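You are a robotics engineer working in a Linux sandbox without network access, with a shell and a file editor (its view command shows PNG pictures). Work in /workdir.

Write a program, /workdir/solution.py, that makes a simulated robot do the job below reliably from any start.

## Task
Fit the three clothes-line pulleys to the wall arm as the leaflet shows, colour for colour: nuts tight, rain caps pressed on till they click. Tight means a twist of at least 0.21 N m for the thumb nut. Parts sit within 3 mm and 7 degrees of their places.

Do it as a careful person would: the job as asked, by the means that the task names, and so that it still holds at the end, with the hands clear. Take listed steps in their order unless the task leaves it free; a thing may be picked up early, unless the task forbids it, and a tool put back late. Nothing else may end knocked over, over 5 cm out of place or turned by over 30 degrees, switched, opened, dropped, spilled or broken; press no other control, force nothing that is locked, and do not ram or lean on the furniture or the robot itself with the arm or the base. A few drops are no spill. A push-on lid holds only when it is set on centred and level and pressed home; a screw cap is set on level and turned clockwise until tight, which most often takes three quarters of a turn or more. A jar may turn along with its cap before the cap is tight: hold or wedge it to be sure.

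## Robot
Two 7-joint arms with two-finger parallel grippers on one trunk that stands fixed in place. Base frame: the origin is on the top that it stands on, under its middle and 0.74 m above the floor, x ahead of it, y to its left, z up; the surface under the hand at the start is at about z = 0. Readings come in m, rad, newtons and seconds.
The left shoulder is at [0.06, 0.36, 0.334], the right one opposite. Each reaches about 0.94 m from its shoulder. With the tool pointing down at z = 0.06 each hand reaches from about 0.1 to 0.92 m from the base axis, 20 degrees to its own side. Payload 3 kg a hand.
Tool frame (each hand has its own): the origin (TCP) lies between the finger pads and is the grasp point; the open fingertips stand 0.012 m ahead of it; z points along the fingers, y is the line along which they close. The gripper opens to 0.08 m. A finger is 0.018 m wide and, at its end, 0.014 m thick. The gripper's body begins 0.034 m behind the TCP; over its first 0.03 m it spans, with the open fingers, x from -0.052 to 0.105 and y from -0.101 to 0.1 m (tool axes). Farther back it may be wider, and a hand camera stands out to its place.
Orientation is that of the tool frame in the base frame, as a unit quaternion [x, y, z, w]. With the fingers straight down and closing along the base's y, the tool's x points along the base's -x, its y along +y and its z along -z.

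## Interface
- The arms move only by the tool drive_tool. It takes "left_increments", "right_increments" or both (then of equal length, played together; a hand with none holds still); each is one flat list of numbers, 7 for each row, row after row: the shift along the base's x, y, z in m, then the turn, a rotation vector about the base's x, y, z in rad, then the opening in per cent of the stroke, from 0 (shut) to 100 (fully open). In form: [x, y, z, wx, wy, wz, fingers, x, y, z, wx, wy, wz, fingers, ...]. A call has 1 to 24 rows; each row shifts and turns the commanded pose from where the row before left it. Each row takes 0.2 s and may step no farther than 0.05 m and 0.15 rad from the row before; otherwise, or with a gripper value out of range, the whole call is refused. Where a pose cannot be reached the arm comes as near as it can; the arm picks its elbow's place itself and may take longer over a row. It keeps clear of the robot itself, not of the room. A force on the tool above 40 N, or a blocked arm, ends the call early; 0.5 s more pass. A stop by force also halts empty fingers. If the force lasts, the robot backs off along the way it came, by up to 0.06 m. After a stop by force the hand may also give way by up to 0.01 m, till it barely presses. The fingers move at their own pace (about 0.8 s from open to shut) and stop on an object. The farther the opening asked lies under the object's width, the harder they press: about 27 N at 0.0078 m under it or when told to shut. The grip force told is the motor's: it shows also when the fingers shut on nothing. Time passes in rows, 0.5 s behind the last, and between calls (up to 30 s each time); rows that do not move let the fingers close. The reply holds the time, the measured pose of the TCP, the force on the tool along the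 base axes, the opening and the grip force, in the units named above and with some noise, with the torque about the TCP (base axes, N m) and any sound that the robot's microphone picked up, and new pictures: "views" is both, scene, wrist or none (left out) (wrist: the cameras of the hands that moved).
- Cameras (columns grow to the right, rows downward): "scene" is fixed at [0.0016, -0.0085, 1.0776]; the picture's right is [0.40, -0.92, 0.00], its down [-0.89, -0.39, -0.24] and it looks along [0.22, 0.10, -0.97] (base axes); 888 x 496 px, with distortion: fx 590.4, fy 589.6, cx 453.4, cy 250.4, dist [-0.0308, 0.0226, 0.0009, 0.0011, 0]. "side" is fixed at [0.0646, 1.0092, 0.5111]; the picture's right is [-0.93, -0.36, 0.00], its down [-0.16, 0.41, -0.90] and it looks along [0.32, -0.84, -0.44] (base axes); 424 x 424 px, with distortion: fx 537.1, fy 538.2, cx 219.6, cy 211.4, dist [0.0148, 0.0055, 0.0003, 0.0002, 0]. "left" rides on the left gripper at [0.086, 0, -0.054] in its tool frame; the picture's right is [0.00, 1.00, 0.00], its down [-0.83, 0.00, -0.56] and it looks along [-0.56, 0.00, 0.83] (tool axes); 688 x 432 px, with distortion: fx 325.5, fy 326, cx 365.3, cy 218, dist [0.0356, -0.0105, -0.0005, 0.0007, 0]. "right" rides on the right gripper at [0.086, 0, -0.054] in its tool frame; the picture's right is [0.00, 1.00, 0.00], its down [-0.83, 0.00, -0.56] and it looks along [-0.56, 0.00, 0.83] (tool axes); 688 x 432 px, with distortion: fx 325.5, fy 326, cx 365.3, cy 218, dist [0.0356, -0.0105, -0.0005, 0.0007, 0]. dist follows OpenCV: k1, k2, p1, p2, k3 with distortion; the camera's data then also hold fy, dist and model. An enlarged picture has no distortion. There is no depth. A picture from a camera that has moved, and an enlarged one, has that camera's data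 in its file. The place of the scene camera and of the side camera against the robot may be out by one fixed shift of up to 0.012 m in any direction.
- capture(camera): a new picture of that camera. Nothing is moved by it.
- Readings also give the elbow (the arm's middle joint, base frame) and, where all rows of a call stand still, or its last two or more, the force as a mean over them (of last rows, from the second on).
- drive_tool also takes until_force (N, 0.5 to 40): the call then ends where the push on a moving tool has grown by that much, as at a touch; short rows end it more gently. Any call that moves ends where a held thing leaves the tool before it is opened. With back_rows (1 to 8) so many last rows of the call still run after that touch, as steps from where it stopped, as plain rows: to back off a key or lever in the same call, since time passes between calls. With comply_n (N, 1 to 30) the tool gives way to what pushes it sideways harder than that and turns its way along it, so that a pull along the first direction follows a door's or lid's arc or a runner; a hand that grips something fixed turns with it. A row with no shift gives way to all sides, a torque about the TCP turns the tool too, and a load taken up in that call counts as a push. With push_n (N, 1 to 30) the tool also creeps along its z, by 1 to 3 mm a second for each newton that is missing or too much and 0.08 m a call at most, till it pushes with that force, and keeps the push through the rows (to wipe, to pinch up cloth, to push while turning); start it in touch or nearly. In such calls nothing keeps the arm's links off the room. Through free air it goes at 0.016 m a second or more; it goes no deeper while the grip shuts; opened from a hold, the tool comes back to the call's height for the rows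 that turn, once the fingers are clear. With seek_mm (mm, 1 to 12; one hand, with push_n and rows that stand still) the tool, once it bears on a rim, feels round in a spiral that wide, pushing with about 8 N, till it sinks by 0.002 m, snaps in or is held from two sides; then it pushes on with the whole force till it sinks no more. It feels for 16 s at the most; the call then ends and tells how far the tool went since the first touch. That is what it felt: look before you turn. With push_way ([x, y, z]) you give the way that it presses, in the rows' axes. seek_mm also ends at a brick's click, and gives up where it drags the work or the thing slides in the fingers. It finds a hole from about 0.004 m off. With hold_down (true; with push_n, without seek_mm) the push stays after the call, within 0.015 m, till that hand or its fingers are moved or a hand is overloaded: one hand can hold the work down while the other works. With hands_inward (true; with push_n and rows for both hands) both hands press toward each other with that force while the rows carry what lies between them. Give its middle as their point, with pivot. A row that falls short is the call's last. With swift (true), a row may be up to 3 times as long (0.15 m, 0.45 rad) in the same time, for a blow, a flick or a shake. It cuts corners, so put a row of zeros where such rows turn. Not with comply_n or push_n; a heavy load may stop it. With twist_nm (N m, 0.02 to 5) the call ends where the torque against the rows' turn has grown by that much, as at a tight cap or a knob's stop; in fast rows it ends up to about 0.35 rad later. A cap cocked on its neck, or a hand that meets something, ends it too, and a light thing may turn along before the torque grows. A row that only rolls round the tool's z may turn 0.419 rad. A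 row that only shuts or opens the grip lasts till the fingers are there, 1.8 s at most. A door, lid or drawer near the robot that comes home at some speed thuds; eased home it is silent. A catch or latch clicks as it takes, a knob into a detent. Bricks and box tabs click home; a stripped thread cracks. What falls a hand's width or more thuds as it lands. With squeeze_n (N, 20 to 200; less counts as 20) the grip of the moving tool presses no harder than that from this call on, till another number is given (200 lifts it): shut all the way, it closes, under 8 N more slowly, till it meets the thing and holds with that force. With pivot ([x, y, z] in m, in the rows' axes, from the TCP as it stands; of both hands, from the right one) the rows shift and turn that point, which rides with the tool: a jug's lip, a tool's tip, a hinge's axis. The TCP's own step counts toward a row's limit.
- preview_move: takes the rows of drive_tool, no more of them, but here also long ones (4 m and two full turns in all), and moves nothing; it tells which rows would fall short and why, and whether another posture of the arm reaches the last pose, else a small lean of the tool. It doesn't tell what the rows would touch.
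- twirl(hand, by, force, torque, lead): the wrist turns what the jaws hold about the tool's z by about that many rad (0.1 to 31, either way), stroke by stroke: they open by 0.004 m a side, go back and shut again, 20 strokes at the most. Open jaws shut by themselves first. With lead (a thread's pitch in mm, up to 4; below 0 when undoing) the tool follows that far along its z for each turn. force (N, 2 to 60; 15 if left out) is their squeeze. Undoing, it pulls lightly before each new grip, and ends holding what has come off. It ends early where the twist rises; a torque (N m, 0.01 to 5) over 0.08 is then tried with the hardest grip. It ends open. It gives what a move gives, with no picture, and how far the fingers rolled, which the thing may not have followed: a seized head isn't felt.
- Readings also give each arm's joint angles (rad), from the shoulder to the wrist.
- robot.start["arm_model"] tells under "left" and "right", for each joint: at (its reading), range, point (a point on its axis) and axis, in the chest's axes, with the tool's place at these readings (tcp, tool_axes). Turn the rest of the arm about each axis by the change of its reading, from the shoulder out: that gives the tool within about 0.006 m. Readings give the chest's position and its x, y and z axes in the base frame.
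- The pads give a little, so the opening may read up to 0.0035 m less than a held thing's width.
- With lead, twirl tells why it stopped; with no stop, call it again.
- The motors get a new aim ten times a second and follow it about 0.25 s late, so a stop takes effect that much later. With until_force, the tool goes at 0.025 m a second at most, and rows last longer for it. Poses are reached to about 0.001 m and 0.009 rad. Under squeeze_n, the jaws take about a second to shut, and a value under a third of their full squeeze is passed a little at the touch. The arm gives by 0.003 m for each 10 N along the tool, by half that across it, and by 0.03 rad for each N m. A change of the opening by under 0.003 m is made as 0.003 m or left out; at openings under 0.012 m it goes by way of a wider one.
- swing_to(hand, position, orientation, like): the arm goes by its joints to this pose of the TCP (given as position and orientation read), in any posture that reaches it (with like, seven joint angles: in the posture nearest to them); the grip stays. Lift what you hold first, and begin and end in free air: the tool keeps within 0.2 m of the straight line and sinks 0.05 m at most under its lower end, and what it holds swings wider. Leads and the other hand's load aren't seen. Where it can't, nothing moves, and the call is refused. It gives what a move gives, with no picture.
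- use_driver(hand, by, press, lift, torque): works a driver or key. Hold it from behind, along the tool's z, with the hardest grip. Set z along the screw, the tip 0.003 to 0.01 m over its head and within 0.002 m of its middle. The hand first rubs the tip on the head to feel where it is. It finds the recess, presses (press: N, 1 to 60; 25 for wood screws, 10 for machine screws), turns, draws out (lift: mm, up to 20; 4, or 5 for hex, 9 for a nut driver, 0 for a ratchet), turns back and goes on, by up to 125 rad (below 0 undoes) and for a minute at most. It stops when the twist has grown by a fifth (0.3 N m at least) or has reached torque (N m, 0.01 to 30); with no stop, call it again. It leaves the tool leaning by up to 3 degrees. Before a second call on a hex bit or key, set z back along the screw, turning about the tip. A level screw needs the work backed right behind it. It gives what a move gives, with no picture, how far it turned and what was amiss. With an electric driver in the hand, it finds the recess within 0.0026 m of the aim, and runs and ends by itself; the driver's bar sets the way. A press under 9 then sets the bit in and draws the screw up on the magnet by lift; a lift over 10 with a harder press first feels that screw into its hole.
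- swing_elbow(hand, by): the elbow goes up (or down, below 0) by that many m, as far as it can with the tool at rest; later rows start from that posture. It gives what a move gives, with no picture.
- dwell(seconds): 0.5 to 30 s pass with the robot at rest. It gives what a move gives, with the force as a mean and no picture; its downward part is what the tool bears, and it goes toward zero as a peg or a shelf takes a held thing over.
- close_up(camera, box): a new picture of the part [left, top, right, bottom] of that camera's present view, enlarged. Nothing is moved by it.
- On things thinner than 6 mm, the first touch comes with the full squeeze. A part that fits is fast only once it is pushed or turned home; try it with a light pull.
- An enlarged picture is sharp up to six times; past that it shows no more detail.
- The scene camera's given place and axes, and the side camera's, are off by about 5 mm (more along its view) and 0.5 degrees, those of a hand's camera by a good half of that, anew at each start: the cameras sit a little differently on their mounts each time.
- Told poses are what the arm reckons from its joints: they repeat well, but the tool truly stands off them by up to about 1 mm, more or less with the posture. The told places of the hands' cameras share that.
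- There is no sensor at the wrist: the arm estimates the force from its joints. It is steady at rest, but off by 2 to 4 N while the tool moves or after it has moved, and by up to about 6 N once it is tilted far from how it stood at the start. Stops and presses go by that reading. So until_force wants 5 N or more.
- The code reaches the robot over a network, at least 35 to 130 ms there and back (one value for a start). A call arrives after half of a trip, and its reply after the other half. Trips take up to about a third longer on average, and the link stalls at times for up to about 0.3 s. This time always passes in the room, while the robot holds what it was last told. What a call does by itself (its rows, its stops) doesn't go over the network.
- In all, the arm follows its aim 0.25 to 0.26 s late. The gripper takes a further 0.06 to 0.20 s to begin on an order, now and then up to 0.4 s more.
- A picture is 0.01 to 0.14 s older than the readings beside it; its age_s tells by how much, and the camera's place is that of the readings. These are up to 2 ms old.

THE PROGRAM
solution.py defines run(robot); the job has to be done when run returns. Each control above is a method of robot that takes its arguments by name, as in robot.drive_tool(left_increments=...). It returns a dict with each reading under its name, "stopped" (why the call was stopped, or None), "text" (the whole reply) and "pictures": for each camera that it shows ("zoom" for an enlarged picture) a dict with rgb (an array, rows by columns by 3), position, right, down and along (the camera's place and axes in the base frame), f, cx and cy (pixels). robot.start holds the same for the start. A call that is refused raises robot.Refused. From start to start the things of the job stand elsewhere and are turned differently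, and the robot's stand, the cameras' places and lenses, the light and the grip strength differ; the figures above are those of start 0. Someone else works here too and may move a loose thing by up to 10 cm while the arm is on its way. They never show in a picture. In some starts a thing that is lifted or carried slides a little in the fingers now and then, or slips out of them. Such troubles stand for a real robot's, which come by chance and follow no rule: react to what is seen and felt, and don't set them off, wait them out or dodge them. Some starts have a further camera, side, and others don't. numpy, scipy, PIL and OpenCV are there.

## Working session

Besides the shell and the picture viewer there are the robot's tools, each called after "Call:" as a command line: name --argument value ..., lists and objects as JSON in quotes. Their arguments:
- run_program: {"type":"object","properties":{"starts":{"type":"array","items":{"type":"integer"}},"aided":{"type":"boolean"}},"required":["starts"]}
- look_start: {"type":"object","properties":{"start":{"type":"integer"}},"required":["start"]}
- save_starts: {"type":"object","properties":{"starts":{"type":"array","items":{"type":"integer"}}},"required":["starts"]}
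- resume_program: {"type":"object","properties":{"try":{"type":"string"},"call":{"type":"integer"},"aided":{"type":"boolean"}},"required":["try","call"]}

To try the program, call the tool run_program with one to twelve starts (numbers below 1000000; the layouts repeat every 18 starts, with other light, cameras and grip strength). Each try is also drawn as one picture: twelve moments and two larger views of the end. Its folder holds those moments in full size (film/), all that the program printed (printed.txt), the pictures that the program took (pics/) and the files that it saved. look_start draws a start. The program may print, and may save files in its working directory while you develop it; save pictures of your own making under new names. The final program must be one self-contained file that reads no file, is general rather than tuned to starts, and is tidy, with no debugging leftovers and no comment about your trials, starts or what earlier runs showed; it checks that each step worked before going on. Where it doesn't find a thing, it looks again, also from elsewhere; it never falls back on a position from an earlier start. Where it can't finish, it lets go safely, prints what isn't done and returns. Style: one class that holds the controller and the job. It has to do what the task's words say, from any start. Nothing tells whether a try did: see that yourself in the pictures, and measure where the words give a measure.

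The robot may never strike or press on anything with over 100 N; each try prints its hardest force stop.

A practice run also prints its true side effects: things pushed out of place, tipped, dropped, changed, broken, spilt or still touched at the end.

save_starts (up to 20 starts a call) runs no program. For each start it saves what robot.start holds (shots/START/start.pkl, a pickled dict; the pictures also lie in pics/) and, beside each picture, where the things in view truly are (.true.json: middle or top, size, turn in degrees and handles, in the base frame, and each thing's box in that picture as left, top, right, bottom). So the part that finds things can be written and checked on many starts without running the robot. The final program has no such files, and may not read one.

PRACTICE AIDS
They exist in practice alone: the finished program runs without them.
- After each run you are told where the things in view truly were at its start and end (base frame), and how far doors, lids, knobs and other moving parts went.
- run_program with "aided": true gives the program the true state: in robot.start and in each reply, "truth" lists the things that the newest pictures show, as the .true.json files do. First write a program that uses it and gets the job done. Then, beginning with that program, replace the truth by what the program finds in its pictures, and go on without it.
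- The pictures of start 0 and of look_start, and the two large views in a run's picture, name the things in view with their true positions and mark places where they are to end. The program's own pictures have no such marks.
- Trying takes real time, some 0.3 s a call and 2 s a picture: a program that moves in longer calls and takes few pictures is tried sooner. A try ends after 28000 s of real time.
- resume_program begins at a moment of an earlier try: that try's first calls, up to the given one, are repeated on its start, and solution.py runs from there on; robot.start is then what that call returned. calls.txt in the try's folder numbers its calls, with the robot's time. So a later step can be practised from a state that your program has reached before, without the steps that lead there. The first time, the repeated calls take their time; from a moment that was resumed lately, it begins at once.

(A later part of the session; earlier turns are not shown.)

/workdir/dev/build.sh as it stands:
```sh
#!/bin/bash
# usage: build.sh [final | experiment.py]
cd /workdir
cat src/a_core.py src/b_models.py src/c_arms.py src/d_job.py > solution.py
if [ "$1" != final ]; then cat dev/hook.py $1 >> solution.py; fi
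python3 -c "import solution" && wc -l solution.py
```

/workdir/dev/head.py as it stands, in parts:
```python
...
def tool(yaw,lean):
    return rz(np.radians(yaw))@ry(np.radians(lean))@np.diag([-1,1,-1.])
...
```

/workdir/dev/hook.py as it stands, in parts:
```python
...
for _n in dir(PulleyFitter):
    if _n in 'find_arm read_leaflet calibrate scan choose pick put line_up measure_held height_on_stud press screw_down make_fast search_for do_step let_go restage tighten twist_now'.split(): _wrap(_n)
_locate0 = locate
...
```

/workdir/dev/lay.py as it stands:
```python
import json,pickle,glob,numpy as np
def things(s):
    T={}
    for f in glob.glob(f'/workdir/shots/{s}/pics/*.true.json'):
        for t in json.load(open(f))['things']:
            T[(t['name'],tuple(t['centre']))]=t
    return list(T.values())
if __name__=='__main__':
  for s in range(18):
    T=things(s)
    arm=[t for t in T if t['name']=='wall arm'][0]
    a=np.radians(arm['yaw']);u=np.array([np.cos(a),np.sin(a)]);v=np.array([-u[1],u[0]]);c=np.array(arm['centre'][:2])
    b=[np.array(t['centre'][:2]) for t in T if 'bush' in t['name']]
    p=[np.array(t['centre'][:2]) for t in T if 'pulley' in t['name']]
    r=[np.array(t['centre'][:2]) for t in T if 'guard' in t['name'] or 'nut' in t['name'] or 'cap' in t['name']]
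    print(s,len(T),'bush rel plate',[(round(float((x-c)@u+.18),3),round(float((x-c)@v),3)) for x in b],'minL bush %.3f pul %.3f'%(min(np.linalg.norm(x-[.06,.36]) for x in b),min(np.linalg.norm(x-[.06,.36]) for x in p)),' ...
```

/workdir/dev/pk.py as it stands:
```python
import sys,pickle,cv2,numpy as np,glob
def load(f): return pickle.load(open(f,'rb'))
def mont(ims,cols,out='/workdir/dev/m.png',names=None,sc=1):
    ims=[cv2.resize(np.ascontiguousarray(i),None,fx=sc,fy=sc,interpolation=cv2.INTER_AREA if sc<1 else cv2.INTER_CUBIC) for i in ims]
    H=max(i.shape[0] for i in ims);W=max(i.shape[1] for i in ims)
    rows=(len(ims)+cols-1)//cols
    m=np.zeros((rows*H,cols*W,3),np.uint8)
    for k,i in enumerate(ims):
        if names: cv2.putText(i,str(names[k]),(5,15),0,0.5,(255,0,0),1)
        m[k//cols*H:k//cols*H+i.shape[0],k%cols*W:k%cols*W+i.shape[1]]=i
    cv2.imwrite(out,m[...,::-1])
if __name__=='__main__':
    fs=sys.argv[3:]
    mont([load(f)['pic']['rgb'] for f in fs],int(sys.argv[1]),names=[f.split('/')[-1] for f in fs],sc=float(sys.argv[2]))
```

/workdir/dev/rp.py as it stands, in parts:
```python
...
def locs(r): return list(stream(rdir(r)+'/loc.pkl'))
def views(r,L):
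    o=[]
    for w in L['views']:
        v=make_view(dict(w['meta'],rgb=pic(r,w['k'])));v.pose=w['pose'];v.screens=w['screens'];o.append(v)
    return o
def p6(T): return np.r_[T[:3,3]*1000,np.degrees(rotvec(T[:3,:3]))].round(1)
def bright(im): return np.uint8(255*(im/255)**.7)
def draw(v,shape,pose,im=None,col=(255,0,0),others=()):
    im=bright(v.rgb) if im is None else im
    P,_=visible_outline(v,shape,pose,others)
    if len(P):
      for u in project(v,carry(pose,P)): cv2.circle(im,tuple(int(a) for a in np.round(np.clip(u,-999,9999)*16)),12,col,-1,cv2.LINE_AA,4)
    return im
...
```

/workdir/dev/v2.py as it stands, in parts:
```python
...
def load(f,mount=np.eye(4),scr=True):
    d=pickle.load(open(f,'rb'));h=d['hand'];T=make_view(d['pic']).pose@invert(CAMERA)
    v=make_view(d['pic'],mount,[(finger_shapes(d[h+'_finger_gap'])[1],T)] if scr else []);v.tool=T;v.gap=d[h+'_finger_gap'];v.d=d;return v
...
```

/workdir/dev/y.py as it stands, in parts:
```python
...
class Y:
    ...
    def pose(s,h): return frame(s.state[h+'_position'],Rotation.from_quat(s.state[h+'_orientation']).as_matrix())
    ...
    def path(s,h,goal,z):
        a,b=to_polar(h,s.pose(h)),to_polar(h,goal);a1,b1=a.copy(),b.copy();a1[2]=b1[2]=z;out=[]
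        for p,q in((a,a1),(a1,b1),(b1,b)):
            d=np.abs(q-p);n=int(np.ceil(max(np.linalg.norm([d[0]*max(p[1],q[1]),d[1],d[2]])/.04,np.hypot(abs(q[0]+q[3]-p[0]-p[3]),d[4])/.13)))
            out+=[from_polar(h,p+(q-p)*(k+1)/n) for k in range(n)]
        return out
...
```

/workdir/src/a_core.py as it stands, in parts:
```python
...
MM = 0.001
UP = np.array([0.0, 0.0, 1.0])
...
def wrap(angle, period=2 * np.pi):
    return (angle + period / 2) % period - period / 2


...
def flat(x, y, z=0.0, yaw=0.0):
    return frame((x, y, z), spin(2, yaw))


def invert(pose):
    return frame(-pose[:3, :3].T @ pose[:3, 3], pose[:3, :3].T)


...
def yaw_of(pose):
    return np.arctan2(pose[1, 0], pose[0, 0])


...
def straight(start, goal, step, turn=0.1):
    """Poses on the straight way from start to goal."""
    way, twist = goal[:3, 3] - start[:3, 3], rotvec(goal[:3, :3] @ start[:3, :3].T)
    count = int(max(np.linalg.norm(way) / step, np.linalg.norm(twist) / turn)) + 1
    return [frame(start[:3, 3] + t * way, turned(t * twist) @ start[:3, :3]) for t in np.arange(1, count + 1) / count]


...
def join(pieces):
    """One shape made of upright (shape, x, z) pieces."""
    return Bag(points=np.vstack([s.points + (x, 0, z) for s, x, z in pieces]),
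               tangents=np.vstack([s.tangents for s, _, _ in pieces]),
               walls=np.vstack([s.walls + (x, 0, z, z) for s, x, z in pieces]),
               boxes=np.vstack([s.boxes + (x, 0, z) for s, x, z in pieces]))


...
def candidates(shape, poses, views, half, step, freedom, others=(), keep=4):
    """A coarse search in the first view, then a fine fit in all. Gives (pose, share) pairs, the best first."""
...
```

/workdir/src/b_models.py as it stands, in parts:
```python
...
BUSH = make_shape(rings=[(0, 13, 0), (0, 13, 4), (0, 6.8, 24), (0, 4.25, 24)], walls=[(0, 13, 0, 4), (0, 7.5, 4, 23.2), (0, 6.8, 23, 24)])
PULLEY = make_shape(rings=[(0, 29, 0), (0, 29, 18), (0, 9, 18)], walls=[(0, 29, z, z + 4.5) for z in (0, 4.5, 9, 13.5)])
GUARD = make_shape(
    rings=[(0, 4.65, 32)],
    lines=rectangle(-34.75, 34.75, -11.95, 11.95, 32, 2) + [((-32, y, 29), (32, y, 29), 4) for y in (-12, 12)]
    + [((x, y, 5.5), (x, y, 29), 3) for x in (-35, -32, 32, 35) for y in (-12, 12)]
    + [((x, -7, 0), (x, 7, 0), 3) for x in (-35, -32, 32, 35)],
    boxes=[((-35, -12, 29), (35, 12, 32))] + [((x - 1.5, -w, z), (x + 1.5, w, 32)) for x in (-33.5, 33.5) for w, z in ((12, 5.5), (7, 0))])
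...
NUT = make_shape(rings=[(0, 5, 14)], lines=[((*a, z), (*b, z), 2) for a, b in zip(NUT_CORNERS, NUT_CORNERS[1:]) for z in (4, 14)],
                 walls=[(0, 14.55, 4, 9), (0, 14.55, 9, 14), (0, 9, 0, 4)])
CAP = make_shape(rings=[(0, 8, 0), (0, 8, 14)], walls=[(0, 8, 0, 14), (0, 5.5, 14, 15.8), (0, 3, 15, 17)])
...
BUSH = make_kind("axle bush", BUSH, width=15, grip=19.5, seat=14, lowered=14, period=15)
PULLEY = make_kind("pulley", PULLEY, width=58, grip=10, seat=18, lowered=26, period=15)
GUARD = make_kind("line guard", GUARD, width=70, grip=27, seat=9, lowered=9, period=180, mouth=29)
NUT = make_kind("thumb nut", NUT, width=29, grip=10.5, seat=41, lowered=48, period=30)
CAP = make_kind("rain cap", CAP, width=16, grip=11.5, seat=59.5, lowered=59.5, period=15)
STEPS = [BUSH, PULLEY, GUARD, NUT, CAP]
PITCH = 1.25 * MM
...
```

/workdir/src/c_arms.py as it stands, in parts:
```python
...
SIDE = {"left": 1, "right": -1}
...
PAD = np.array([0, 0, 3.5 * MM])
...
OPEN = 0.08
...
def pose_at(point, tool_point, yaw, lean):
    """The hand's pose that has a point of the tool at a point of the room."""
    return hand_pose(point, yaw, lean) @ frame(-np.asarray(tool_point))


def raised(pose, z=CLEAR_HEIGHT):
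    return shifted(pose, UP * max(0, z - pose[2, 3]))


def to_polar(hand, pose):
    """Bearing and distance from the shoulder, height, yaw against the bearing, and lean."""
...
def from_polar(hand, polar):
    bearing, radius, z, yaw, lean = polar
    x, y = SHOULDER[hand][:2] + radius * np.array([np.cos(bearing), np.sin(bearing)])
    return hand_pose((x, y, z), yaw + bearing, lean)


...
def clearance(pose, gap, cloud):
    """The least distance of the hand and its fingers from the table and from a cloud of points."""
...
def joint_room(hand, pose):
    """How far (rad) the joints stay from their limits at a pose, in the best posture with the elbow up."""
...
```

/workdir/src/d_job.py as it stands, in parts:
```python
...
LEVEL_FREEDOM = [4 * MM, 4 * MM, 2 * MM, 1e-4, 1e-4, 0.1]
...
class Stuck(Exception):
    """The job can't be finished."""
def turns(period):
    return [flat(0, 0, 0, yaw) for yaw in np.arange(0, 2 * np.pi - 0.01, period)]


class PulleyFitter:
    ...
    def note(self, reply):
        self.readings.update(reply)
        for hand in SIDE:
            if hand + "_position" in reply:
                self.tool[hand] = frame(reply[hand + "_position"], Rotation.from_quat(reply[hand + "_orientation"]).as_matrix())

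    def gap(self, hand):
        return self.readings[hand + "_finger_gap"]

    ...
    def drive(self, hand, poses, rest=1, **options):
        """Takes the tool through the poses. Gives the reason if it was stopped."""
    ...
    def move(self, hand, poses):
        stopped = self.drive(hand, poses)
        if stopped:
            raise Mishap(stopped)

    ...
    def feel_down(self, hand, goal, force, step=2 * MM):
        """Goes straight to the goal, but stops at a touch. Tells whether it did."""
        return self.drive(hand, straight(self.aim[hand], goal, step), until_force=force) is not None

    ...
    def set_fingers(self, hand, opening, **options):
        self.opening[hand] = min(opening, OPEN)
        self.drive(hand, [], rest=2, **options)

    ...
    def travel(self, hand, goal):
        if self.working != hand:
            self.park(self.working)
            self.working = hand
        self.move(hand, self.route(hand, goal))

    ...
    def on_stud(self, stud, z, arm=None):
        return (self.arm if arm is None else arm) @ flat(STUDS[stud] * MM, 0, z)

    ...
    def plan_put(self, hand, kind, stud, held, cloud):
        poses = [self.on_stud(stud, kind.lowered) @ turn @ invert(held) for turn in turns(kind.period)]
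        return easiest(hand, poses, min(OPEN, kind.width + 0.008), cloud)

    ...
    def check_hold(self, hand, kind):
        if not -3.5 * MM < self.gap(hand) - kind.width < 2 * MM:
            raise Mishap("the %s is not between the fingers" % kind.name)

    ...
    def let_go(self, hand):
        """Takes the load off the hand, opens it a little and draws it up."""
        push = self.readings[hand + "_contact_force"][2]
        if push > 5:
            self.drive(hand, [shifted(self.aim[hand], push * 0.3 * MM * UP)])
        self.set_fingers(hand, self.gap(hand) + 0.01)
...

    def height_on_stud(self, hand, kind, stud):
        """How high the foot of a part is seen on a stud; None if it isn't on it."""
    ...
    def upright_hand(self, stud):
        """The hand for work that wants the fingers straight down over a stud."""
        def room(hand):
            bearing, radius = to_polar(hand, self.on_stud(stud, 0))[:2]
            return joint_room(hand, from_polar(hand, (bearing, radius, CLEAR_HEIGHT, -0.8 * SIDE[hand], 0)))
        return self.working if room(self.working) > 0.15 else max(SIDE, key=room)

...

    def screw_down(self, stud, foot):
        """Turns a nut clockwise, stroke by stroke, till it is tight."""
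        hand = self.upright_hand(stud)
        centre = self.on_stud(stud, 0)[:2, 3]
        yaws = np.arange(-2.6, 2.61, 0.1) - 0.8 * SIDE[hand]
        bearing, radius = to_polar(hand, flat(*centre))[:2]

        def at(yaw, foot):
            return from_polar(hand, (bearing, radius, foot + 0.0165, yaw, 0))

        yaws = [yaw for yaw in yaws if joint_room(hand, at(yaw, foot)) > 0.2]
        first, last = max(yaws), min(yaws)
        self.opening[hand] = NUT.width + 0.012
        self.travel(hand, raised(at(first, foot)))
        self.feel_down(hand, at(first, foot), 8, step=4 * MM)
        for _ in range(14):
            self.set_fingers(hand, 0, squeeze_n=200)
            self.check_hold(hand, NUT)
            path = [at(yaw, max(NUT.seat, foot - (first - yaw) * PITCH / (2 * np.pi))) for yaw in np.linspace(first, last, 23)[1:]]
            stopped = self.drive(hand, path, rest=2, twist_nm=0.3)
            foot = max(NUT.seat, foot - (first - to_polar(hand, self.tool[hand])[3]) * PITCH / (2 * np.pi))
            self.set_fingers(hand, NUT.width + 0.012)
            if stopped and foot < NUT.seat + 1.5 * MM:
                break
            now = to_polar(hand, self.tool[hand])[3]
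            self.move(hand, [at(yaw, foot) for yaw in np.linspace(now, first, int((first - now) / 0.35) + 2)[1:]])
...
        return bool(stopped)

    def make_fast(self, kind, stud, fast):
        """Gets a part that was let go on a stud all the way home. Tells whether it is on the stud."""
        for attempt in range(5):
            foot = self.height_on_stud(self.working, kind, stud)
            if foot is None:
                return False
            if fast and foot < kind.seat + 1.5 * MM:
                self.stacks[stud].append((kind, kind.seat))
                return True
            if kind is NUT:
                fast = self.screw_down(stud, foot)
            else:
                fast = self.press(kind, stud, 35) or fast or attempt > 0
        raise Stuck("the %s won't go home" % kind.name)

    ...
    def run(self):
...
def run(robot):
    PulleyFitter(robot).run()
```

Call:
resume_program --try "022_start34" --call 214

```text
start 34: the program ran to its end; ended at 519 s after 48 calls; force stops 0; side effects: none; picture: runs/024_start34/film.png
truly, at the start (base frame, m): wall arm middle [0.335, 0.17, 0.034], turned -90.0 degrees; axle bush middle [0.253, 0.42, 0.016], turned -88.0 degrees; green pulley middle [0.435, 0.512, 0.013], turned -88.0 degrees; line guard middle [0.233, -0.082, 0.02], turned 3.0 degrees; axle bush middle [0.345, 0.423, 0.016], turned -88.0 degrees; red pulley middle [0.251, 0.507, 0.013], turned -88.0 degrees; line guard middle [0.333, -0.077, 0.02], turned 3.0 degrees; axle bush middle [0.437, 0.425, 0.016], turned -88.0 degrees; blue pulley middle [0.343, 0.51, 0.013], turned -88.0 degrees; line guard middle [0.432, -0.073, 0.02], turned 3.0 degrees; thumb nut middle [0.244, -0.141, 0.011], turned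 -87.0 degrees; rain cap middle [0.246, -0.195, 0.013], turned -87.0 degrees; thumb nut middle [0.335, -0.137, 0.011], turned -87.0 degrees; rain cap middle [0.338, -0.191, 0.013], turned -87.0 degrees; thumb nut middle [0.427, -0.133, 0.011], turned -87.0 degrees; rain cap middle [0.43, -0.187, 0.013], turned -87.0 degrees
truly, at the end (base frame, m): wall arm middle [0.333, 0.168, 0.034], turned -91.0 degrees; green pulley middle [0.333, 0.243, 0.027], turned -164.0 degrees; line guard middle [0.332, 0.044, 0.025], turned -90.0 degrees; red pulley middle [0.333, 0.144, 0.027], turned -139.0 degrees; line guard middle [0.332, 0.143, 0.025], turned -91.0 degrees; blue pulley middle [0.332, 0.044, 0.027], turned 166.0 degrees; line guard middle [0.333, 0.243, 0.025], turned -91.0 degrees; thumb nut middle [0.244, -0.141, 0.011], turned -87.0 degrees; rain cap middle [0.246, -0.195, 0.013], turned -87.0 degrees; thumb nut middle [0.335, -0.137, 0.011], turned -87.0 degrees; rain cap middle [0.338, -0.191, 0.013], turned -87.0 degrees; thumb nut middle [0.334, 0.243, 0.048], turned -51.0 degrees; rain cap middle [0.43, -0.187, 0.013], turned -87.0 degrees; yellow parts tray middle [0.344, 0.475, 0.007], turned -88.0 degrees; pulley leaflet middle [0.609, 0.204, 0.133], turned -89.0 degrees; yellow spares tray middle [0.335, -0.129, 0.007], turned -87.0 degrees
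0 -1.80 foot 46.9 z 63.2 Tz 0.06->-0.04 gap 28.7 [ 0.6 -1.9  0.9] 
1 -1.80 foot 45.8 z 62.1 Tz 0.19->-0.03 gap 28.7 [0.4 1.  2.2] 
2 -1.80 foot 44.8 z 61.2 Tz -0.24->-0.07 gap 28.7 [-0.3  0.6  1.6] 
3 -1.80 foot 43.8 z 60.0 Tz -0.02->-0.15 gap 28.7 [-0.2  0.6  1.6] 
4 -1.80 foot 42.7 z 59.4 Tz -0.08->-0.19 gap 28.7 [ 0.2 -0.6  0.9] 
5 -1.79 foot 41.7 z 58.4 Tz 0.19->0.07 gap 28.9 [ 0.  -0.9  2.3] 
6 -1.79 foot 41.0 z 56.6 Tz -0.02->0.06 gap 29.1 [0.2 1.3 1.8] 
7 -1.78 foot 41.0 z 56.8 Tz -0.09->0.13 gap 28.7 [0.5 1.8 1.1] 
8 -1.79 foot 41.0 z 56.9 Tz 0.01->0.07 gap 28.7 [ 0.2 -1.4  1.1] 
9 -1.78 foot 41.0 z 56.8 Tz 0.11->0.29 gap 28.7 [ 0.6 -1.9  1.5] 
Refused: row 1 steps farther than a row can; nothing moved
```

```bash
cd /workdir && tail -3 runs/024_start34/calls.txt; tail -12 runs/024_start34/log.txt | cut -c1-160 | grep "#"; cat > dev/x/nut3.py <<'E'
STATE='/workdir/runs/022_start34/state_78.pkl'
def experiment(f):
    h='right';f.note(f.robot.start);f.aim=dict(f.tool)
    Tz=lambda: f.readings[h+'_wrist_torque'][2]
    f.set_fingers(h,NUT.width+.012);t0=Tz()
    f.set_fingers(h,0,squeeze_n=200);o=['%.2f %.2f'%(t0,Tz())];y0=to_polar(h,f.tool[h])[3];a=f.aim[h]
    for i in range(1,40):
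        f.drive(h,[a@flat(0,0,0,.03*i)],rest=0);o.append('%.3f:%.2f/%.1f'%(y0-to_polar(h,f.tool[h])[3]-.03*i,Tz(),f.gap(h)*1000))
    print(' '.join(o));print(f.readings[h+'_gripper_force'])
    f.let_go(h);print(f.height_on_stud(h,NUT,0))
E
dev/build.sh dev/x/nut3.py
```

```text
259 514.0 s drive_tool
260 517.9 s drive_tool
261 518.9 s drive_tool
1241 solution.py
```

Call:
resume_program --try "024_start34" --call 261

```text
start 34: the program ran to its end; ended at 556 s after 46 calls; force stops 0; side effects: none; picture: runs/025_start34/film.png
truly, at the start (base frame, m): wall arm middle [0.335, 0.17, 0.034], turned -90.0 degrees; axle bush middle [0.253, 0.42, 0.016], turned -88.0 degrees; green pulley middle [0.435, 0.512, 0.013], turned -88.0 degrees; line guard middle [0.233, -0.082, 0.02], turned 3.0 degrees; axle bush middle [0.345, 0.423, 0.016], turned -88.0 degrees; red pulley middle [0.251, 0.507, 0.013], turned -88.0 degrees; line guard middle [0.333, -0.077, 0.02], turned 3.0 degrees; axle bush middle [0.437, 0.425, 0.016], turned -88.0 degrees; blue pulley middle [0.343, 0.51, 0.013], turned -88.0 degrees; line guard middle [0.432, -0.073, 0.02], turned 3.0 degrees; thumb nut middle [0.244, -0.141, 0.011], turned -87.0 degrees; rain cap middle [0.246, -0.195, 0.013], turned -87.0 degrees; thumb nut middle [0.335, -0.137, 0.011], turned -87.0 degrees; rain cap middle [0.338, -0.191, 0.013], turned -87.0 degrees; thumb nut middle [0.427, -0.133, 0.011], turned -87.0 degrees; rain cap middle [0.43, -0.187, 0.013], turned -87.0 degrees
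truly, at the end (base frame, m): wall arm middle [0.333, 0.168, 0.034], turned -91.0 degrees; green pulley middle [0.333, 0.243, 0.027], turned -164.0 degrees; line guard middle [0.331, 0.044, 0.025], turned -90.0 degrees; red pulley middle [0.333, 0.144, 0.027], turned -139.0 degrees; line guard middle [0.332, 0.143, 0.025], turned -91.0 degrees; blue pulley middle [0.332, 0.044, 0.027], turned 166.0 degrees; line guard middle [0.333, 0.243, 0.025], turned -91.0 degrees; thumb nut middle [0.244, -0.141, 0.011], turned -87.0 degrees; rain cap middle [0.246, -0.195, 0.013], turned -87.0 degrees; thumb nut middle [0.335, -0.137, 0.011], turned -87.0 degrees; rain cap middle [0.338, -0.191, 0.013], turned -87.0 degrees; thumb nut middle [0.334, 0.243, 0.048], turned -54.0 degrees; rain cap middle [0.43, -0.187, 0.013], turned -87.0 degrees; yellow parts tray middle [0.344, 0.475, 0.007], turned -88.0 degrees; pulley leaflet middle [0.609, 0.204, 0.133], turned -89.0 degrees; yellow spares tray middle [0.335, -0.129, 0.007], turned -87.0 degrees
0.03 0.16 -0.012:0.51/28.7 -0.010:0.48/28.9 -0.010:0.34/29.1 -0.002:0.39/29.3 -0.006:0.34/29.3 -0.009:0.40/29.3 -0.005:0.29/29.3 -0.009:0.31/29.3 -0.007:0.32/29.3 -0.007:0.24/29.3 0.001:0.08/29.3 -0.003:0.17/29.1 -0.001:0.09/29.1 0.003:0.03/28.9 -0.001:-0.06/28.7 -0.003:0.20/28.7 -0.008:0.34/28.7 -0.009:0.39/28.7 -0.011:0.27/28.7 -0.006:0.27/28.9 -0.009:0.26/29.1 -0.009:0.25/29.1 -0.007:0.22/29.3 -0.007:0.15/29.3 -0.005:0.17/29.3 -0.003:0.19/29.5 -0.006:0.12/29.3 -0.003:0.17/29.3 -0.004:0.11/29.3 -0.001:0.10/29.3 -0.004:0.04/29.1 0.005:-0.04/28.9 0.002:-0.04/28.7 -0.002:0.08/28.7 -0.009:0.28/28.7 -0.011:0.38/28.7 -0.008:0.39/28.7 -0.011:0.35/28.9 -0.003:0.25/29.1
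22.3
0.04099329276455598
```

```bash
cd /workdir && python3 - <<'E'
p='src/d_job.py';s=open(p).read()
a=s.index("    def screw_down");b=s.index("    def make_fast")
s=s[:a]+'''    def twist_held(self, hand):
        """Turns a nut slowly on by one flat. Gives the twist that it withstood, or 0 if it went along."""
        torques, gaps = [], []
        for _ in range(14):
            self.drive(hand, [self.aim[hand] @ flat(0, 0, 0, 0.045)], rest=0)
            torques.append(self.readings[hand + "_wrist_torque"][2])
            gaps.append(self.gap(hand))
        return np.ptp(torques) if np.ptp(gaps) > 0.3 * MM else 0.0

    def screw_down(self, stud, foot):
        """Turns a nut clockwise, stroke by stroke. Tells whether it got tight."""
        hand, loose = self.upright_hand(stud), NUT.width + 0.012
        bearing, radius = to_polar(hand, self.on_stud(stud, 0))[:2]

        def at(yaw, to_go):
            return from_polar(hand, (bearing, radius, NUT.seat + 0.0165 + max(0, to_go) * PITCH / (2 * np.pi), yaw, 0))

        def roll(start, end, step, to_go, lead):
            yaws = np.linspace(start, end, int(abs(end - start) / step) + 2)
            self.move(hand, [at(yaw, to_go + lead * (yaw - start)) for yaw in yaws])

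        cloud = self.cloud()
        yaws = np.arange(-2.6, 2.61, 0.1) - 0.8 * SIDE[hand]
        usable = np.array([joint_room(hand, at(yaw, 0)) > 0.12 and clearance(at(yaw, 0), loose, cloud) > 2 * MM for yaw in yaws])
        yaws = max(np.split(yaws[usable], np.flatnonzero(np.diff(np.flatnonzero(usable)) > 1) + 1), key=len)
        if len(yaws) < 10:
            raise Stuck("there is no room to turn the thumb nut")
        first, stroke = yaws[-1], yaws[-1] - yaws[0]
        to_go, tight = (foot - NUT.seat) / PITCH * 2 * np.pi, False
        self.opening[hand] = loose
        self.travel(hand, raised(at(first, to_go)))
        self.feel_down(hand, at(first, to_go), 8, step=4 * MM)
        while not tight and to_go > -9:
            self.set_fingers(hand, 0, squeeze_n=30)
            self.check_hold(hand, NUT)
            turn = min(stroke - 0.7, max(to_go + 1.5, 2.5)) if to_go < stroke else stroke
            roll(first, first - turn, 0.26, to_go, 1)
            to_go -= turn
            tight = to_go < 0 and self.twist_held(hand) > TIGHT
            self.set_fingers(hand, loose)
            if not tight:
                roll(first + wrap(yaw_of(self.aim[hand]) - yaw_of(at(first, 0)) + np.pi) - np.pi, first, 0.38, to_go, 0)
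        self.drive(hand, straight(self.aim[hand], raised(self.aim[hand]), 0.02))
        return tight

'''+s[b:]
s=s.replace("roll(first + wrap(yaw_of(self.aim[hand]) - yaw_of(at(first, 0)) + np.pi) - np.pi, first,","roll(to_polar(hand, self.aim[hand])[3], first,")
s=s.replace("LEANS = ","TIGHT = 0.3  # N m; the leaflet's 0.21 and the play of the reading\nLEANS = ")
open(p,'w').write(s)
p='dev/hook.py';s=open(p).read()
s=s.replace("twist_now","twist_held")
open(p,'w').write(s)
E
cat > dev/x/nut4.py <<'E'
STATE='/workdir/runs/022_start34/state_78.pkl'
def experiment(f):
    f.make_fast(NUT,0,False);f.run()
E
dev/build.sh dev/x/nut4.py
```

```text
1251 solution.py
```

Call:
resume_program --try "022_start34" --call 214 --aided true

```text
start 34: the program ran to its end; ended at 878 s after 280 calls; force stops 0; side effects: none; picture: runs/026_start34/film.png
truly, at the start (base frame, m): wall arm middle [0.335, 0.17, 0.034], turned -90.0 degrees; axle bush middle [0.253, 0.42, 0.016], turned -88.0 degrees; green pulley middle [0.435, 0.512, 0.013], turned -88.0 degrees; line guard middle [0.233, -0.082, 0.02], turned 3.0 degrees; axle bush middle [0.345, 0.423, 0.016], turned -88.0 degrees; red pulley middle [0.251, 0.507, 0.013], turned -88.0 degrees; line guard middle [0.333, -0.077, 0.02], turned 3.0 degrees; axle bush middle [0.437, 0.425, 0.016], turned -88.0 degrees; blue pulley middle [0.343, 0.51, 0.013], turned -88.0 degrees; line guard middle [0.432, -0.073, 0.02], turned 3.0 degrees; thumb nut middle [0.244, -0.141, 0.011], turned -87.0 degrees; rain cap middle [0.246, -0.195, 0.013], turned -87.0 degrees; thumb nut middle [0.335, -0.137, 0.011], turned -87.0 degrees; rain cap middle [0.338, -0.191, 0.013], turned -87.0 degrees; thumb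 nut middle [0.427, -0.133, 0.011], turned -87.0 degrees; rain cap middle [0.43, -0.187, 0.013], turned -87.0 degrees
truly, at the end (base frame, m): wall arm middle [0.332, 0.17, 0.034], turned -91.0 degrees; green pulley middle [0.333, 0.245, 0.027], turned -164.0 degrees; line guard middle [0.331, 0.045, 0.025], turned -90.0 degrees; red pulley middle [0.333, 0.146, 0.027], turned -140.0 degrees; line guard middle [0.332, 0.145, 0.025], turned -91.0 degrees; blue pulley middle [0.331, 0.045, 0.027], turned 166.0 degrees; line guard middle [0.333, 0.245, 0.025], turned -91.0 degrees; thumb nut middle [0.331, 0.045, 0.048], turned -81.0 degrees; rain cap middle [0.331, 0.045, 0.068], turned -118.0 degrees; thumb nut middle [0.332, 0.145, 0.048], turned -50.0 degrees; rain cap middle [0.332, 0.145, 0.068], turned -103.0 degrees; thumb nut middle [0.333, 0.245, 0.048], turned -49.0 degrees; rain cap middle [0.333, 0.245, 0.068], turned -102.0 degrees; yellow parts tray middle [0.344, 0.475, 0.007], turned -88.0 degrees
All three pulleys are fitted.
```

```bash
cd /workdir && grep "until_force\|^> \(press\|put\|screw\)\|^< \(height\|twist\|put\)\|heard" runs/026_start34/log.txt | cut -c1-130 ; grep heard runs/026_start34/log.txt | sed 's/.*\[.heard/heard/'
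```

```text
< height_on_stud 0.0479
> screw_down (0, 0.0479) [4/1]
   #6 t386 r n14 d[  0.    0.  -50.6] w0.00 g51 {'until_force': 8} -> [333.2 243.9  64.7] F [0.5, 0.4, 1.6] Tz 0.09 gap 41.4 0.2  
< twist_held 0.0000
< twist_held 0.4600
< height_on_stud 0.0403
   #74 t506 r n8 d[  0.   0. -25.] w0.00 g51 {'until_force': 8} -> [ 335.3 -136.9   17.7] F [-0.1, 0.7, 1.9] Tz 0.06 gap 40.9 0.0 
> put (plan(right thumb nut None stud 1 polar [ 39. 354.  18.  -7.  -0.])) [357/4]
   #80 t516 r n14 d[  0.    0.  -25.8] w0.00 g0 {'until_force': 9} -> [333.2 143.8  61.9] F [-0.4, 0.7, 2.7] Tz 0.01 gap 29.5 21.4
< put False
< height_on_stud 0.0488
> screw_down (1, 0.0488) [383/7]
   #88 t531 r n14 d[  0.    0.  -49.7] w0.00 g51 {'until_force': 8} -> [332.8 144.6  65.1] F [-0.4, -0.1, 3.2] Tz -0.03 gap 41.4 0
< twist_held 0.3400
< height_on_stud 0.0406
   #142 t643 r n8 d[  0.   0. -25.] w0.00 g51 {'until_force': 8} -> [ 243.7 -140.2   20.6] F [-1.5, 0.1, 3.6] Tz 0.02 gap 40.7 0.1
> put (plan(right thumb nut None stud 2 polar [ 50. 286.  20.  13.  20.])) [721/9]
   #148 t653 r n14 d[  0.    0.  -25.8] w0.00 g0 {'until_force': 9} -> [330.7  45.4  65.2] F [-2.1, -0.2, 5.8] Tz 0.15 gap 29.3 21
< put False
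< height_on_stud 0.0478
> screw_down (2, 0.0478) [752/11]
   #157 t669 r n14 d[  0.    0.  -50.7] w0.00 g51 {'until_force': 8} -> [330.9  44.7  64.6] F [0.6, 1.3, 1.4] Tz 0.13 gap 40.9 0.1
< twist_held 0.0000
< twist_held 0.4200
< height_on_stud 0.0408
   #225 t791 r n8 d[  0.   0. -25.] w0.00 g35 {'until_force': 8} -> [ 429.9 -186.7   19.2] F [0.2, 0.8, 3.5] Tz 0.04 gap 27.7 0.1 
> put (plan(right rain cap None stud 0 polar [ 25. 408.  19.  50.  -0.])) [1215/17]
   #231 t802 r n9 d[  0.    0.  -14.3] w0.00 g0 {'until_force': 9} -> [333.5 245.4  75.6] F [-1.4, -1.8, 7.8] Tz -0.14 gap 14.8 22
   #232 t804 r n8 d[ 0.   0.  -6.5] w0.00 g0 {'until_force': 28} -> [333.5 245.3  74.1] F [-3.9, -8.0, 18.4] Tz -0.11 gap 14.8 22.
< put True
< height_on_stud 0.0600
   #243 t822 r n8 d[  0.   0. -25.] w0.00 g35 {'until_force': 8} -> [ 337.6 -190.8   19.1] F [0.5, 1.0, 1.8] Tz 0.15 gap 28.1 0.1 
> put (plan(right rain cap None stud 1 polar [ 31. 325.  19.  44.  -0.])) [1295/22]
   #249 t832 r n9 d[  0.    0.  -14.3] w0.00 g0 {'until_force': 9} -> [332.  145.3  75.5] F [-0.5, -1.5, 9.0] Tz 0.07 gap 14.8 21.
   #250 t834 r n8 d[ 0.   0.  -6.5] w0.00 g0 {'until_force': 28} -> [331.9 145.1  74.1] F [-1.9, -4.5, 19.8] Tz 0.1 gap 14.8 21.1 
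< put True
< height_on_stud 0.0609
   #261 t849 r n8 d[  0.   0. -25.] w0.00 g35 {'until_force': 8} -> [ 245.4 -193.5   20.2] F [-1.4, 0.7, 2.8] Tz 0.22 gap 28.3 0.1
> put (plan(right rain cap None stud 2 polar [ 42. 250.  20.  48.  30.])) [1358/26]
   #267 t858 r n9 d[  0.    0.  -14.3] w0.00 g0 {'until_force': 9} -> [331.   47.7  82.7] F [-0.9, 0.3, 2.1] Tz -0.12 gap 15.2 21.
   #272 t865 r n9 d[  0.    0.  -14.3] w0.00 g0 {'until_force': 9} -> [331.6  47.2  76.6] F [0.1, -0.2, 8.6] Tz 0.09 gap 15.2 22.5
   #273 t867 r n8 d[ 0.   0.  -6.5] w0.00 g0 {'until_force': 28} -> [332.1  47.1  75.1] F [-4.0, -6.1, 23.3] Tz 0.1 gap 15.4 21.9 
< put True
< height_on_stud 0.0606
heard: snap']
heard: snap']
heard: snap']
```

View /workdir/runs/026_start34/film.png

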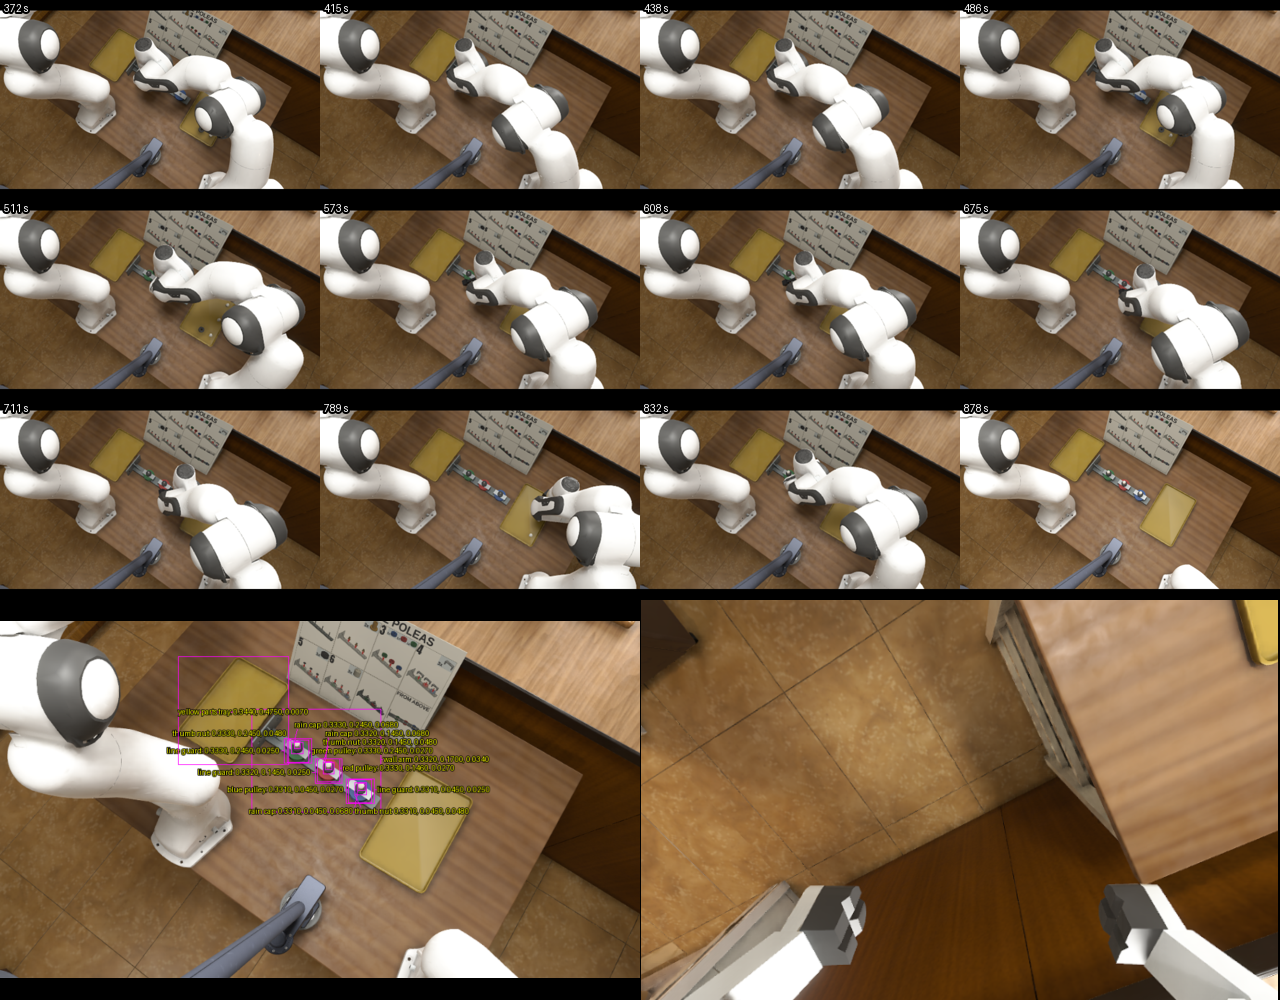

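```bash
cd /workdir && cat > dev/sp.py <<'E'
import sys;sys.path.insert(0,'/workdir/dev')
from rp import *
r=sys.argv[1];A=[L for L in locs(r) if L['who']=='spot_parts'];ims=[]
for j in map(int,sys.argv[2:]):
    L=A[j];v=views(r,L)[0];middle,half=L['poses'],L['half'];im=bright(v.rgb)
    for kind in (PULLEY,GUARD,NUT,BUSH,CAP):
        yaws=np.radians(np.arange(0,180,5) if kind is GUARD else [0,10,20] if kind is NUT else [0])
        C=candidates(kind.shape,[flat(*middle,2*MM,y) for y in yaws],[v],(*half,0),1.5*MM,LEVEL_FREEDOM,keep=10)
        print(j,kind.name,[(*p6(p)[:3].round().astype(int).tolist(),round(float(s),2)) for p,s in C if s>.3])
        for p,s in C:
            if s>.4: draw(v,kind.shape,p,im,(255,0,0) if s>.48 else (0,0,255))
    ims.append(im)
mont(ims,2)
E
python3 dev/sp.py 017_start3 0 1; grep -m3 "loose" runs/017_start3/log.txt | cut -c1-250 | head -1
```

```text
0 pulley [(344, 515, 5, 0.7), (252, 515, 3, 0.58)]
0 line guard []
0 thumb nut []
0 axle bush [(344, 429, 7, 0.57), (252, 428, 4, 0.45)]
0 rain cap [(344, 516, 2, 0.51), (249, 426, 2, 0.45), (344, 424, 2, 0.41), (251, 515, 2, 0.39)]
1 pulley [(344, 515, 5, 0.71), (436, 516, 3, 0.59)]
1 line guard []
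1 thumb nut []
1 axle bush [(437, 428, 0, 0.67), (344, 429, 7, 0.59)]
1 rain cap [(440, 426, 1, 0.43), (344, 516, 2, 0.41), (344, 424, 2, 0.41), (437, 516, 2, 0.34), (346, 320, 2, 0.31)]
  loose [('pulley', 'red', 252, 515, 4, 0), ('pulley', 'blue', 344, 515, 4, 0), ('pulley', 'green', 436, 516, 4, 0), ('bush', '', 437, 428, 4, 0), ('bush', '', 344, 429, 4, 0)]
```

View /workdir/dev/m.png

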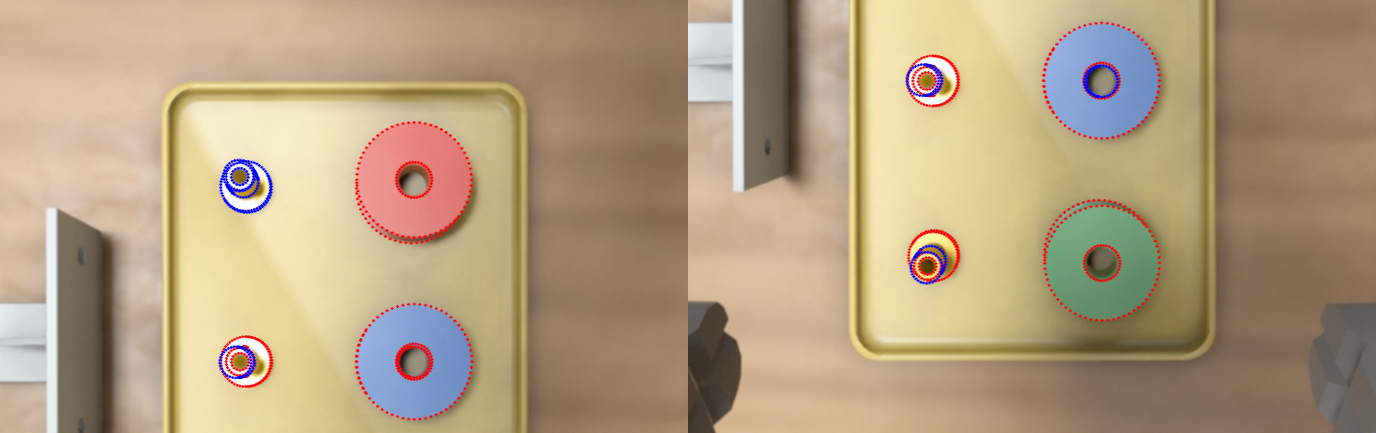

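```bash
cd /workdir && cat > dev/plan2.py <<'E'
import sys,time,pickle;sys.path.insert(0,'/workdir/dev')
from rp import *
from lay import things
class R:
    Refused=Exception
    def preview_move(s,**k): return {'text':'ok'}
def scene(s):
    r=R();r.start=pickle.load(open(f'/workdir/shots/{s}/start.pkl','rb'));f=PulleyFitter(r);T=things(s);f.park=lambda h:None;f.reaches=lambda h,p:True
    a=[t for t in T if t['name']=='wall arm'][0];f.arm=flat(*a['centre'][:2],0,np.radians(a['yaw']))@flat(.025,0);f.colours=['green','red','blue']
    f.leaflet=flat(a['centre'][0]+.17,a['centre'][1],0,0)
    for t in T:
        for k in STEPS:
            if k.name in t['name']: f.loose.append(Bag(kind=k,pose=flat(*t['centre'][:2],.004,np.radians(t['yaw'])),colour=t['name'].split()[0] if k is PULLEY else None,share=1))
    for k,o in((BUSH,.052),(NUT,0)):
        P=sorted([p.pose[:3,3] for p in f.loose if p.kind is k],key=lambda p:p[0]);d=P[-1]-P[0]
        f.trays.append(flat(*np.mean(P,0)[:2],0,np.arctan2(d[1],d[0]))@flat(0,o if k is BUSH else .007))
    return f
if __name__=='__main__':
  for s,kind,hand in ((5,BUSH,'left'),(10,BUSH,'left'),(13,BUSH,'left'),(14,BUSH,'left'),(11,GUARD,'right'),(14,GUARD,'right')):
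    f=scene(s);part=min([p for p in f.loose if p.kind is kind],key=lambda p:p.pose[0,3]);f.loose=[p for p in f.loose if p.kind is not kind or p is part];cloud=f.cloud()
    print(s,kind.name,p6(part.pose),'arm',p6(f.arm)[[0,1,5]],'polar',to_polar(hand,part.pose)[:2])
    for lean in np.radians([0,20,30,35,40,45,50,55,60]):
        grip=max(kind.grip,8.5*MM*np.cos(lean)+9*MM*abs(np.sin(lean))+1.5*MM);held=invert(pose_at(grip*UP,PAD,np.pi/2,lean));o=[]
        for t in turns(kind.period):
            p=part.pose@t@invert(held);room=min(joint_room(hand,p),joint_room(hand,raised(p)))
            if room>0.02:o.append('%d:%.2f/%.0f'%(np.degrees(to_polar(hand,p)[3]),room,1000*clearance(p,min(OPEN,kind.width+.012),cloud)))
        if o: print('  ',round(np.degrees(lean)),' '.join(o),'put',[round(f.plan_put(hand,kind,j,held,cloud)[0],1) for j in range(3)])
E
python3 dev/plan2.py
```

```text
5 axle bush [207. 429.   4.   0.   0. -89.] arm [286. 164. -90.] polar [0.44 0.16]
   35 -9:0.02/-13 5:0.02/-13 put [np.float64(0.6), np.float64(0.5), np.float64(0.4)]
   40 -23:0.07/-15 -9:0.08/-15 5:0.08/-13 20:0.07/-0 35:0.05/3 -38:0.05/-14 put [np.float64(0.5), np.float64(0.4), np.float64(0.4)]
   45 -23:0.13/-14 -9:0.14/-14 5:0.14/-13 20:0.13/-0 35:0.10/-1 50:0.07/-3 -53:0.05/-11 -38:0.10/-14 put [np.float64(1.0), np.float64(0.5), np.float64(0.4)]
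   50 -23:0.18/-15 -8:0.19/-14 5:0.19/-13 20:0.19/0 35:0.16/-5 50:0.12/-7 64:0.06/-7 -68:0.04/-14 -53:0.11/-14 -38:0.15/-14 put [np.float64(1.6), np.float64(0.5), np.float64(0.4)]
   55 -23:0.23/-18 -8:0.25/-18 5:0.25/-11 20:0.24/1 35:0.21/-5 50:0.17/-11 64:0.11/-12 79:0.04/-11 -68:0.09/-18 -53:0.16/-18 -38:0.21/-18 put [inf, np.float64(0.5), np.float64(0.4)]
   60 -23:0.29/-23 -8:0.30/-22 5:0.30/-11 20:0.29/-5 35:0.27/-5 50:0.22/-15 64:0.16/-15 79:0.09/-15 -83:0.06/-23 -68:0.14/-23 -53:0.21/-23 -38:0.26/-23 put [inf, inf, np.float64(0.5)]
10 axle bush [200. 330.   4.   0.   0. -90.] arm [291.  56. -90.] polar [-0.21  0.14]
   40 11:0.02/-14 -2:0.02/-8 put [np.float64(0.4), np.float64(0.4), np.float64(0.4)]
   45 11:0.08/-15 26:0.07/-14 41:0.04/-7 -47:0.02/-16 -32:0.06/-9 -17:0.08/-9 -2:0.08/-10 put [np.float64(0.9), np.float64(0.5), np.float64(0.4)]
   50 11:0.13/-15 26:0.12/-15 41:0.09/-7 56:0.05/3 -61:0.03/-12 -47:0.08/-17 -32:0.11/-13 -17:0.13/-14 -2:0.13/-14 put [np.float64(1.5), np.float64(0.5), np.float64(0.4)]
   55 11:0.19/-17 26:0.18/-16 41:0.14/-7 56:0.10/1 71:0.03/-5 -61:0.08/-18 -47:0.13/-18 -32:0.17/-18 -17:0.18/-18 -2:0.19/-18 put [inf, np.float64(0.5), np.float64(0.4)]
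   60 11:0.24/-22 26:0.23/-16 41:0.20/-5 56:0.14/-5 70:0.08/-5 -76:0.05/-18 -61:0.13/-23 -47:0.18/-23 -32:0.22/-23 -17:0.24/-23 -2:0.24/-23 put [inf, inf, np.float64(0.6)]
13 axle bush [193. 352.   4.   0.   0. -83.] arm [288.6  81.  -91. ] polar [-0.06  0.13]
   45 10:0.05/-15 24:0.04/-14 -33:0.03/-8 -19:0.05/-9 -4:0.05/-10 put [np.float64(0.9), np.float64(0.5), np.float64(0.4)]
   50 10:0.10/-15 24:0.09/-14 39:0.07/-4 54:0.02/3 -48:0.04/-16 -33:0.08/-13 -19:0.10/-14 -4:0.10/-14 put [np.float64(1.6), np.float64(0.5), np.float64(0.4)]
   55 10:0.16/-17 24:0.15/-14 39:0.12/-3 54:0.08/1 69:0.02/-4 -63:0.04/-18 -48:0.09/-18 -33:0.13/-18 -19:0.15/-18 -4:0.16/-18 put [inf, np.float64(0.5), np.float64(0.4)]
   60 10:0.21/-22 24:0.20/-14 39:0.17/-5 54:0.13/-5 69:0.07/-5 -78:0.03/-23 -63:0.10/-23 -48:0.15/-23 -33:0.18/-23 -19:0.20/-23 -4:0.21/-23 put [inf, inf, np.float64(0.8)]
14 axle bush [191. 375.   4.   0.   0. -88.] arm [285.  95. -90.] polar [0.11 0.13]
   45 -4:0.04/-15 10:0.04/-14 25:0.03/-2 -33:0.02/-9 -19:0.04/-9 put [np.float64(1.0), np.float64(0.5), np.float64(0.4)]
   50 -4:0.10/-15 10:0.10/-14 24:0.09/-2 39:0.06/3 -48:0.04/-11 -33:0.07/-14 -19:0.09/-13 put [np.float64(1.6), np.float64(0.5), np.float64(0.4)]
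   55 -4:0.15/-17 10:0.15/-13 24:0.14/-2 39:0.12/1 54:0.07/-4 -63:0.04/-15 -48:0.09/-18 -33:0.13/-18 -19:0.15/-17 put [inf, np.float64(0.5), np.float64(0.4)]
   60 -4:0.21/-22 10:0.21/-13 24:0.19/-5 39:0.17/-5 54:0.12/-5 69:0.07/-15 -78:0.03/-23 -63:0.09/-23 -48:0.14/-23 -33:0.18/-23 -19:0.20/-22 put [inf, inf, np.float64(0.5)]
11 line guard [ 158. -115.    4.    0.    0.    0.] arm [285. 145. -90.] polar [1.19 0.26]
   20 21:0.16/-3 put [np.float64(0.9), np.float64(0.5), np.float64(0.6)]
   30 21:0.27/-5 put [inf, np.float64(0.4), np.float64(0.4)]
   35 21:0.33/-5 put [inf, np.float64(0.4), np.float64(0.4)]
   40 21:0.39/-5 put [inf, np.float64(0.4), np.float64(0.4)]
   45 21:0.44/-10 put [inf, np.float64(0.4), np.float64(0.4)]
   50 21:0.50/-13 put [inf, np.float64(0.4), np.float64(0.4)]
   55 21:0.56/-13 put [inf, np.float64(0.4), np.float64(0.4)]
   60 21:0.61/-13 put [inf, np.float64(3.5), inf]
14 line guard [ 169. -152.    4.    0.    0.    7.] arm [285.  95. -90.] polar [1.09 0.23]
   20 34:0.06/4 put [np.float64(0.9), np.float64(0.5), np.float64(0.6)]
   30 34:0.16/-7 put [inf, np.float64(0.4), np.float64(0.5)]
   35 34:0.22/-11 put [inf, np.float64(0.4), np.float64(0.4)]
   40 34:0.27/-11 put [inf, np.float64(0.4), np.float64(0.4)]
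   45 34:0.33/-11 put [inf, np.float64(0.4), np.float64(0.4)]
   50 34:0.38/-11 put [inf, np.float64(0.4), np.float64(0.4)]
   55 34:0.44/-11 put [inf, np.float64(0.4), np.float64(0.4)]
   60 34:0.49/-11 put [inf, inf, inf]
```

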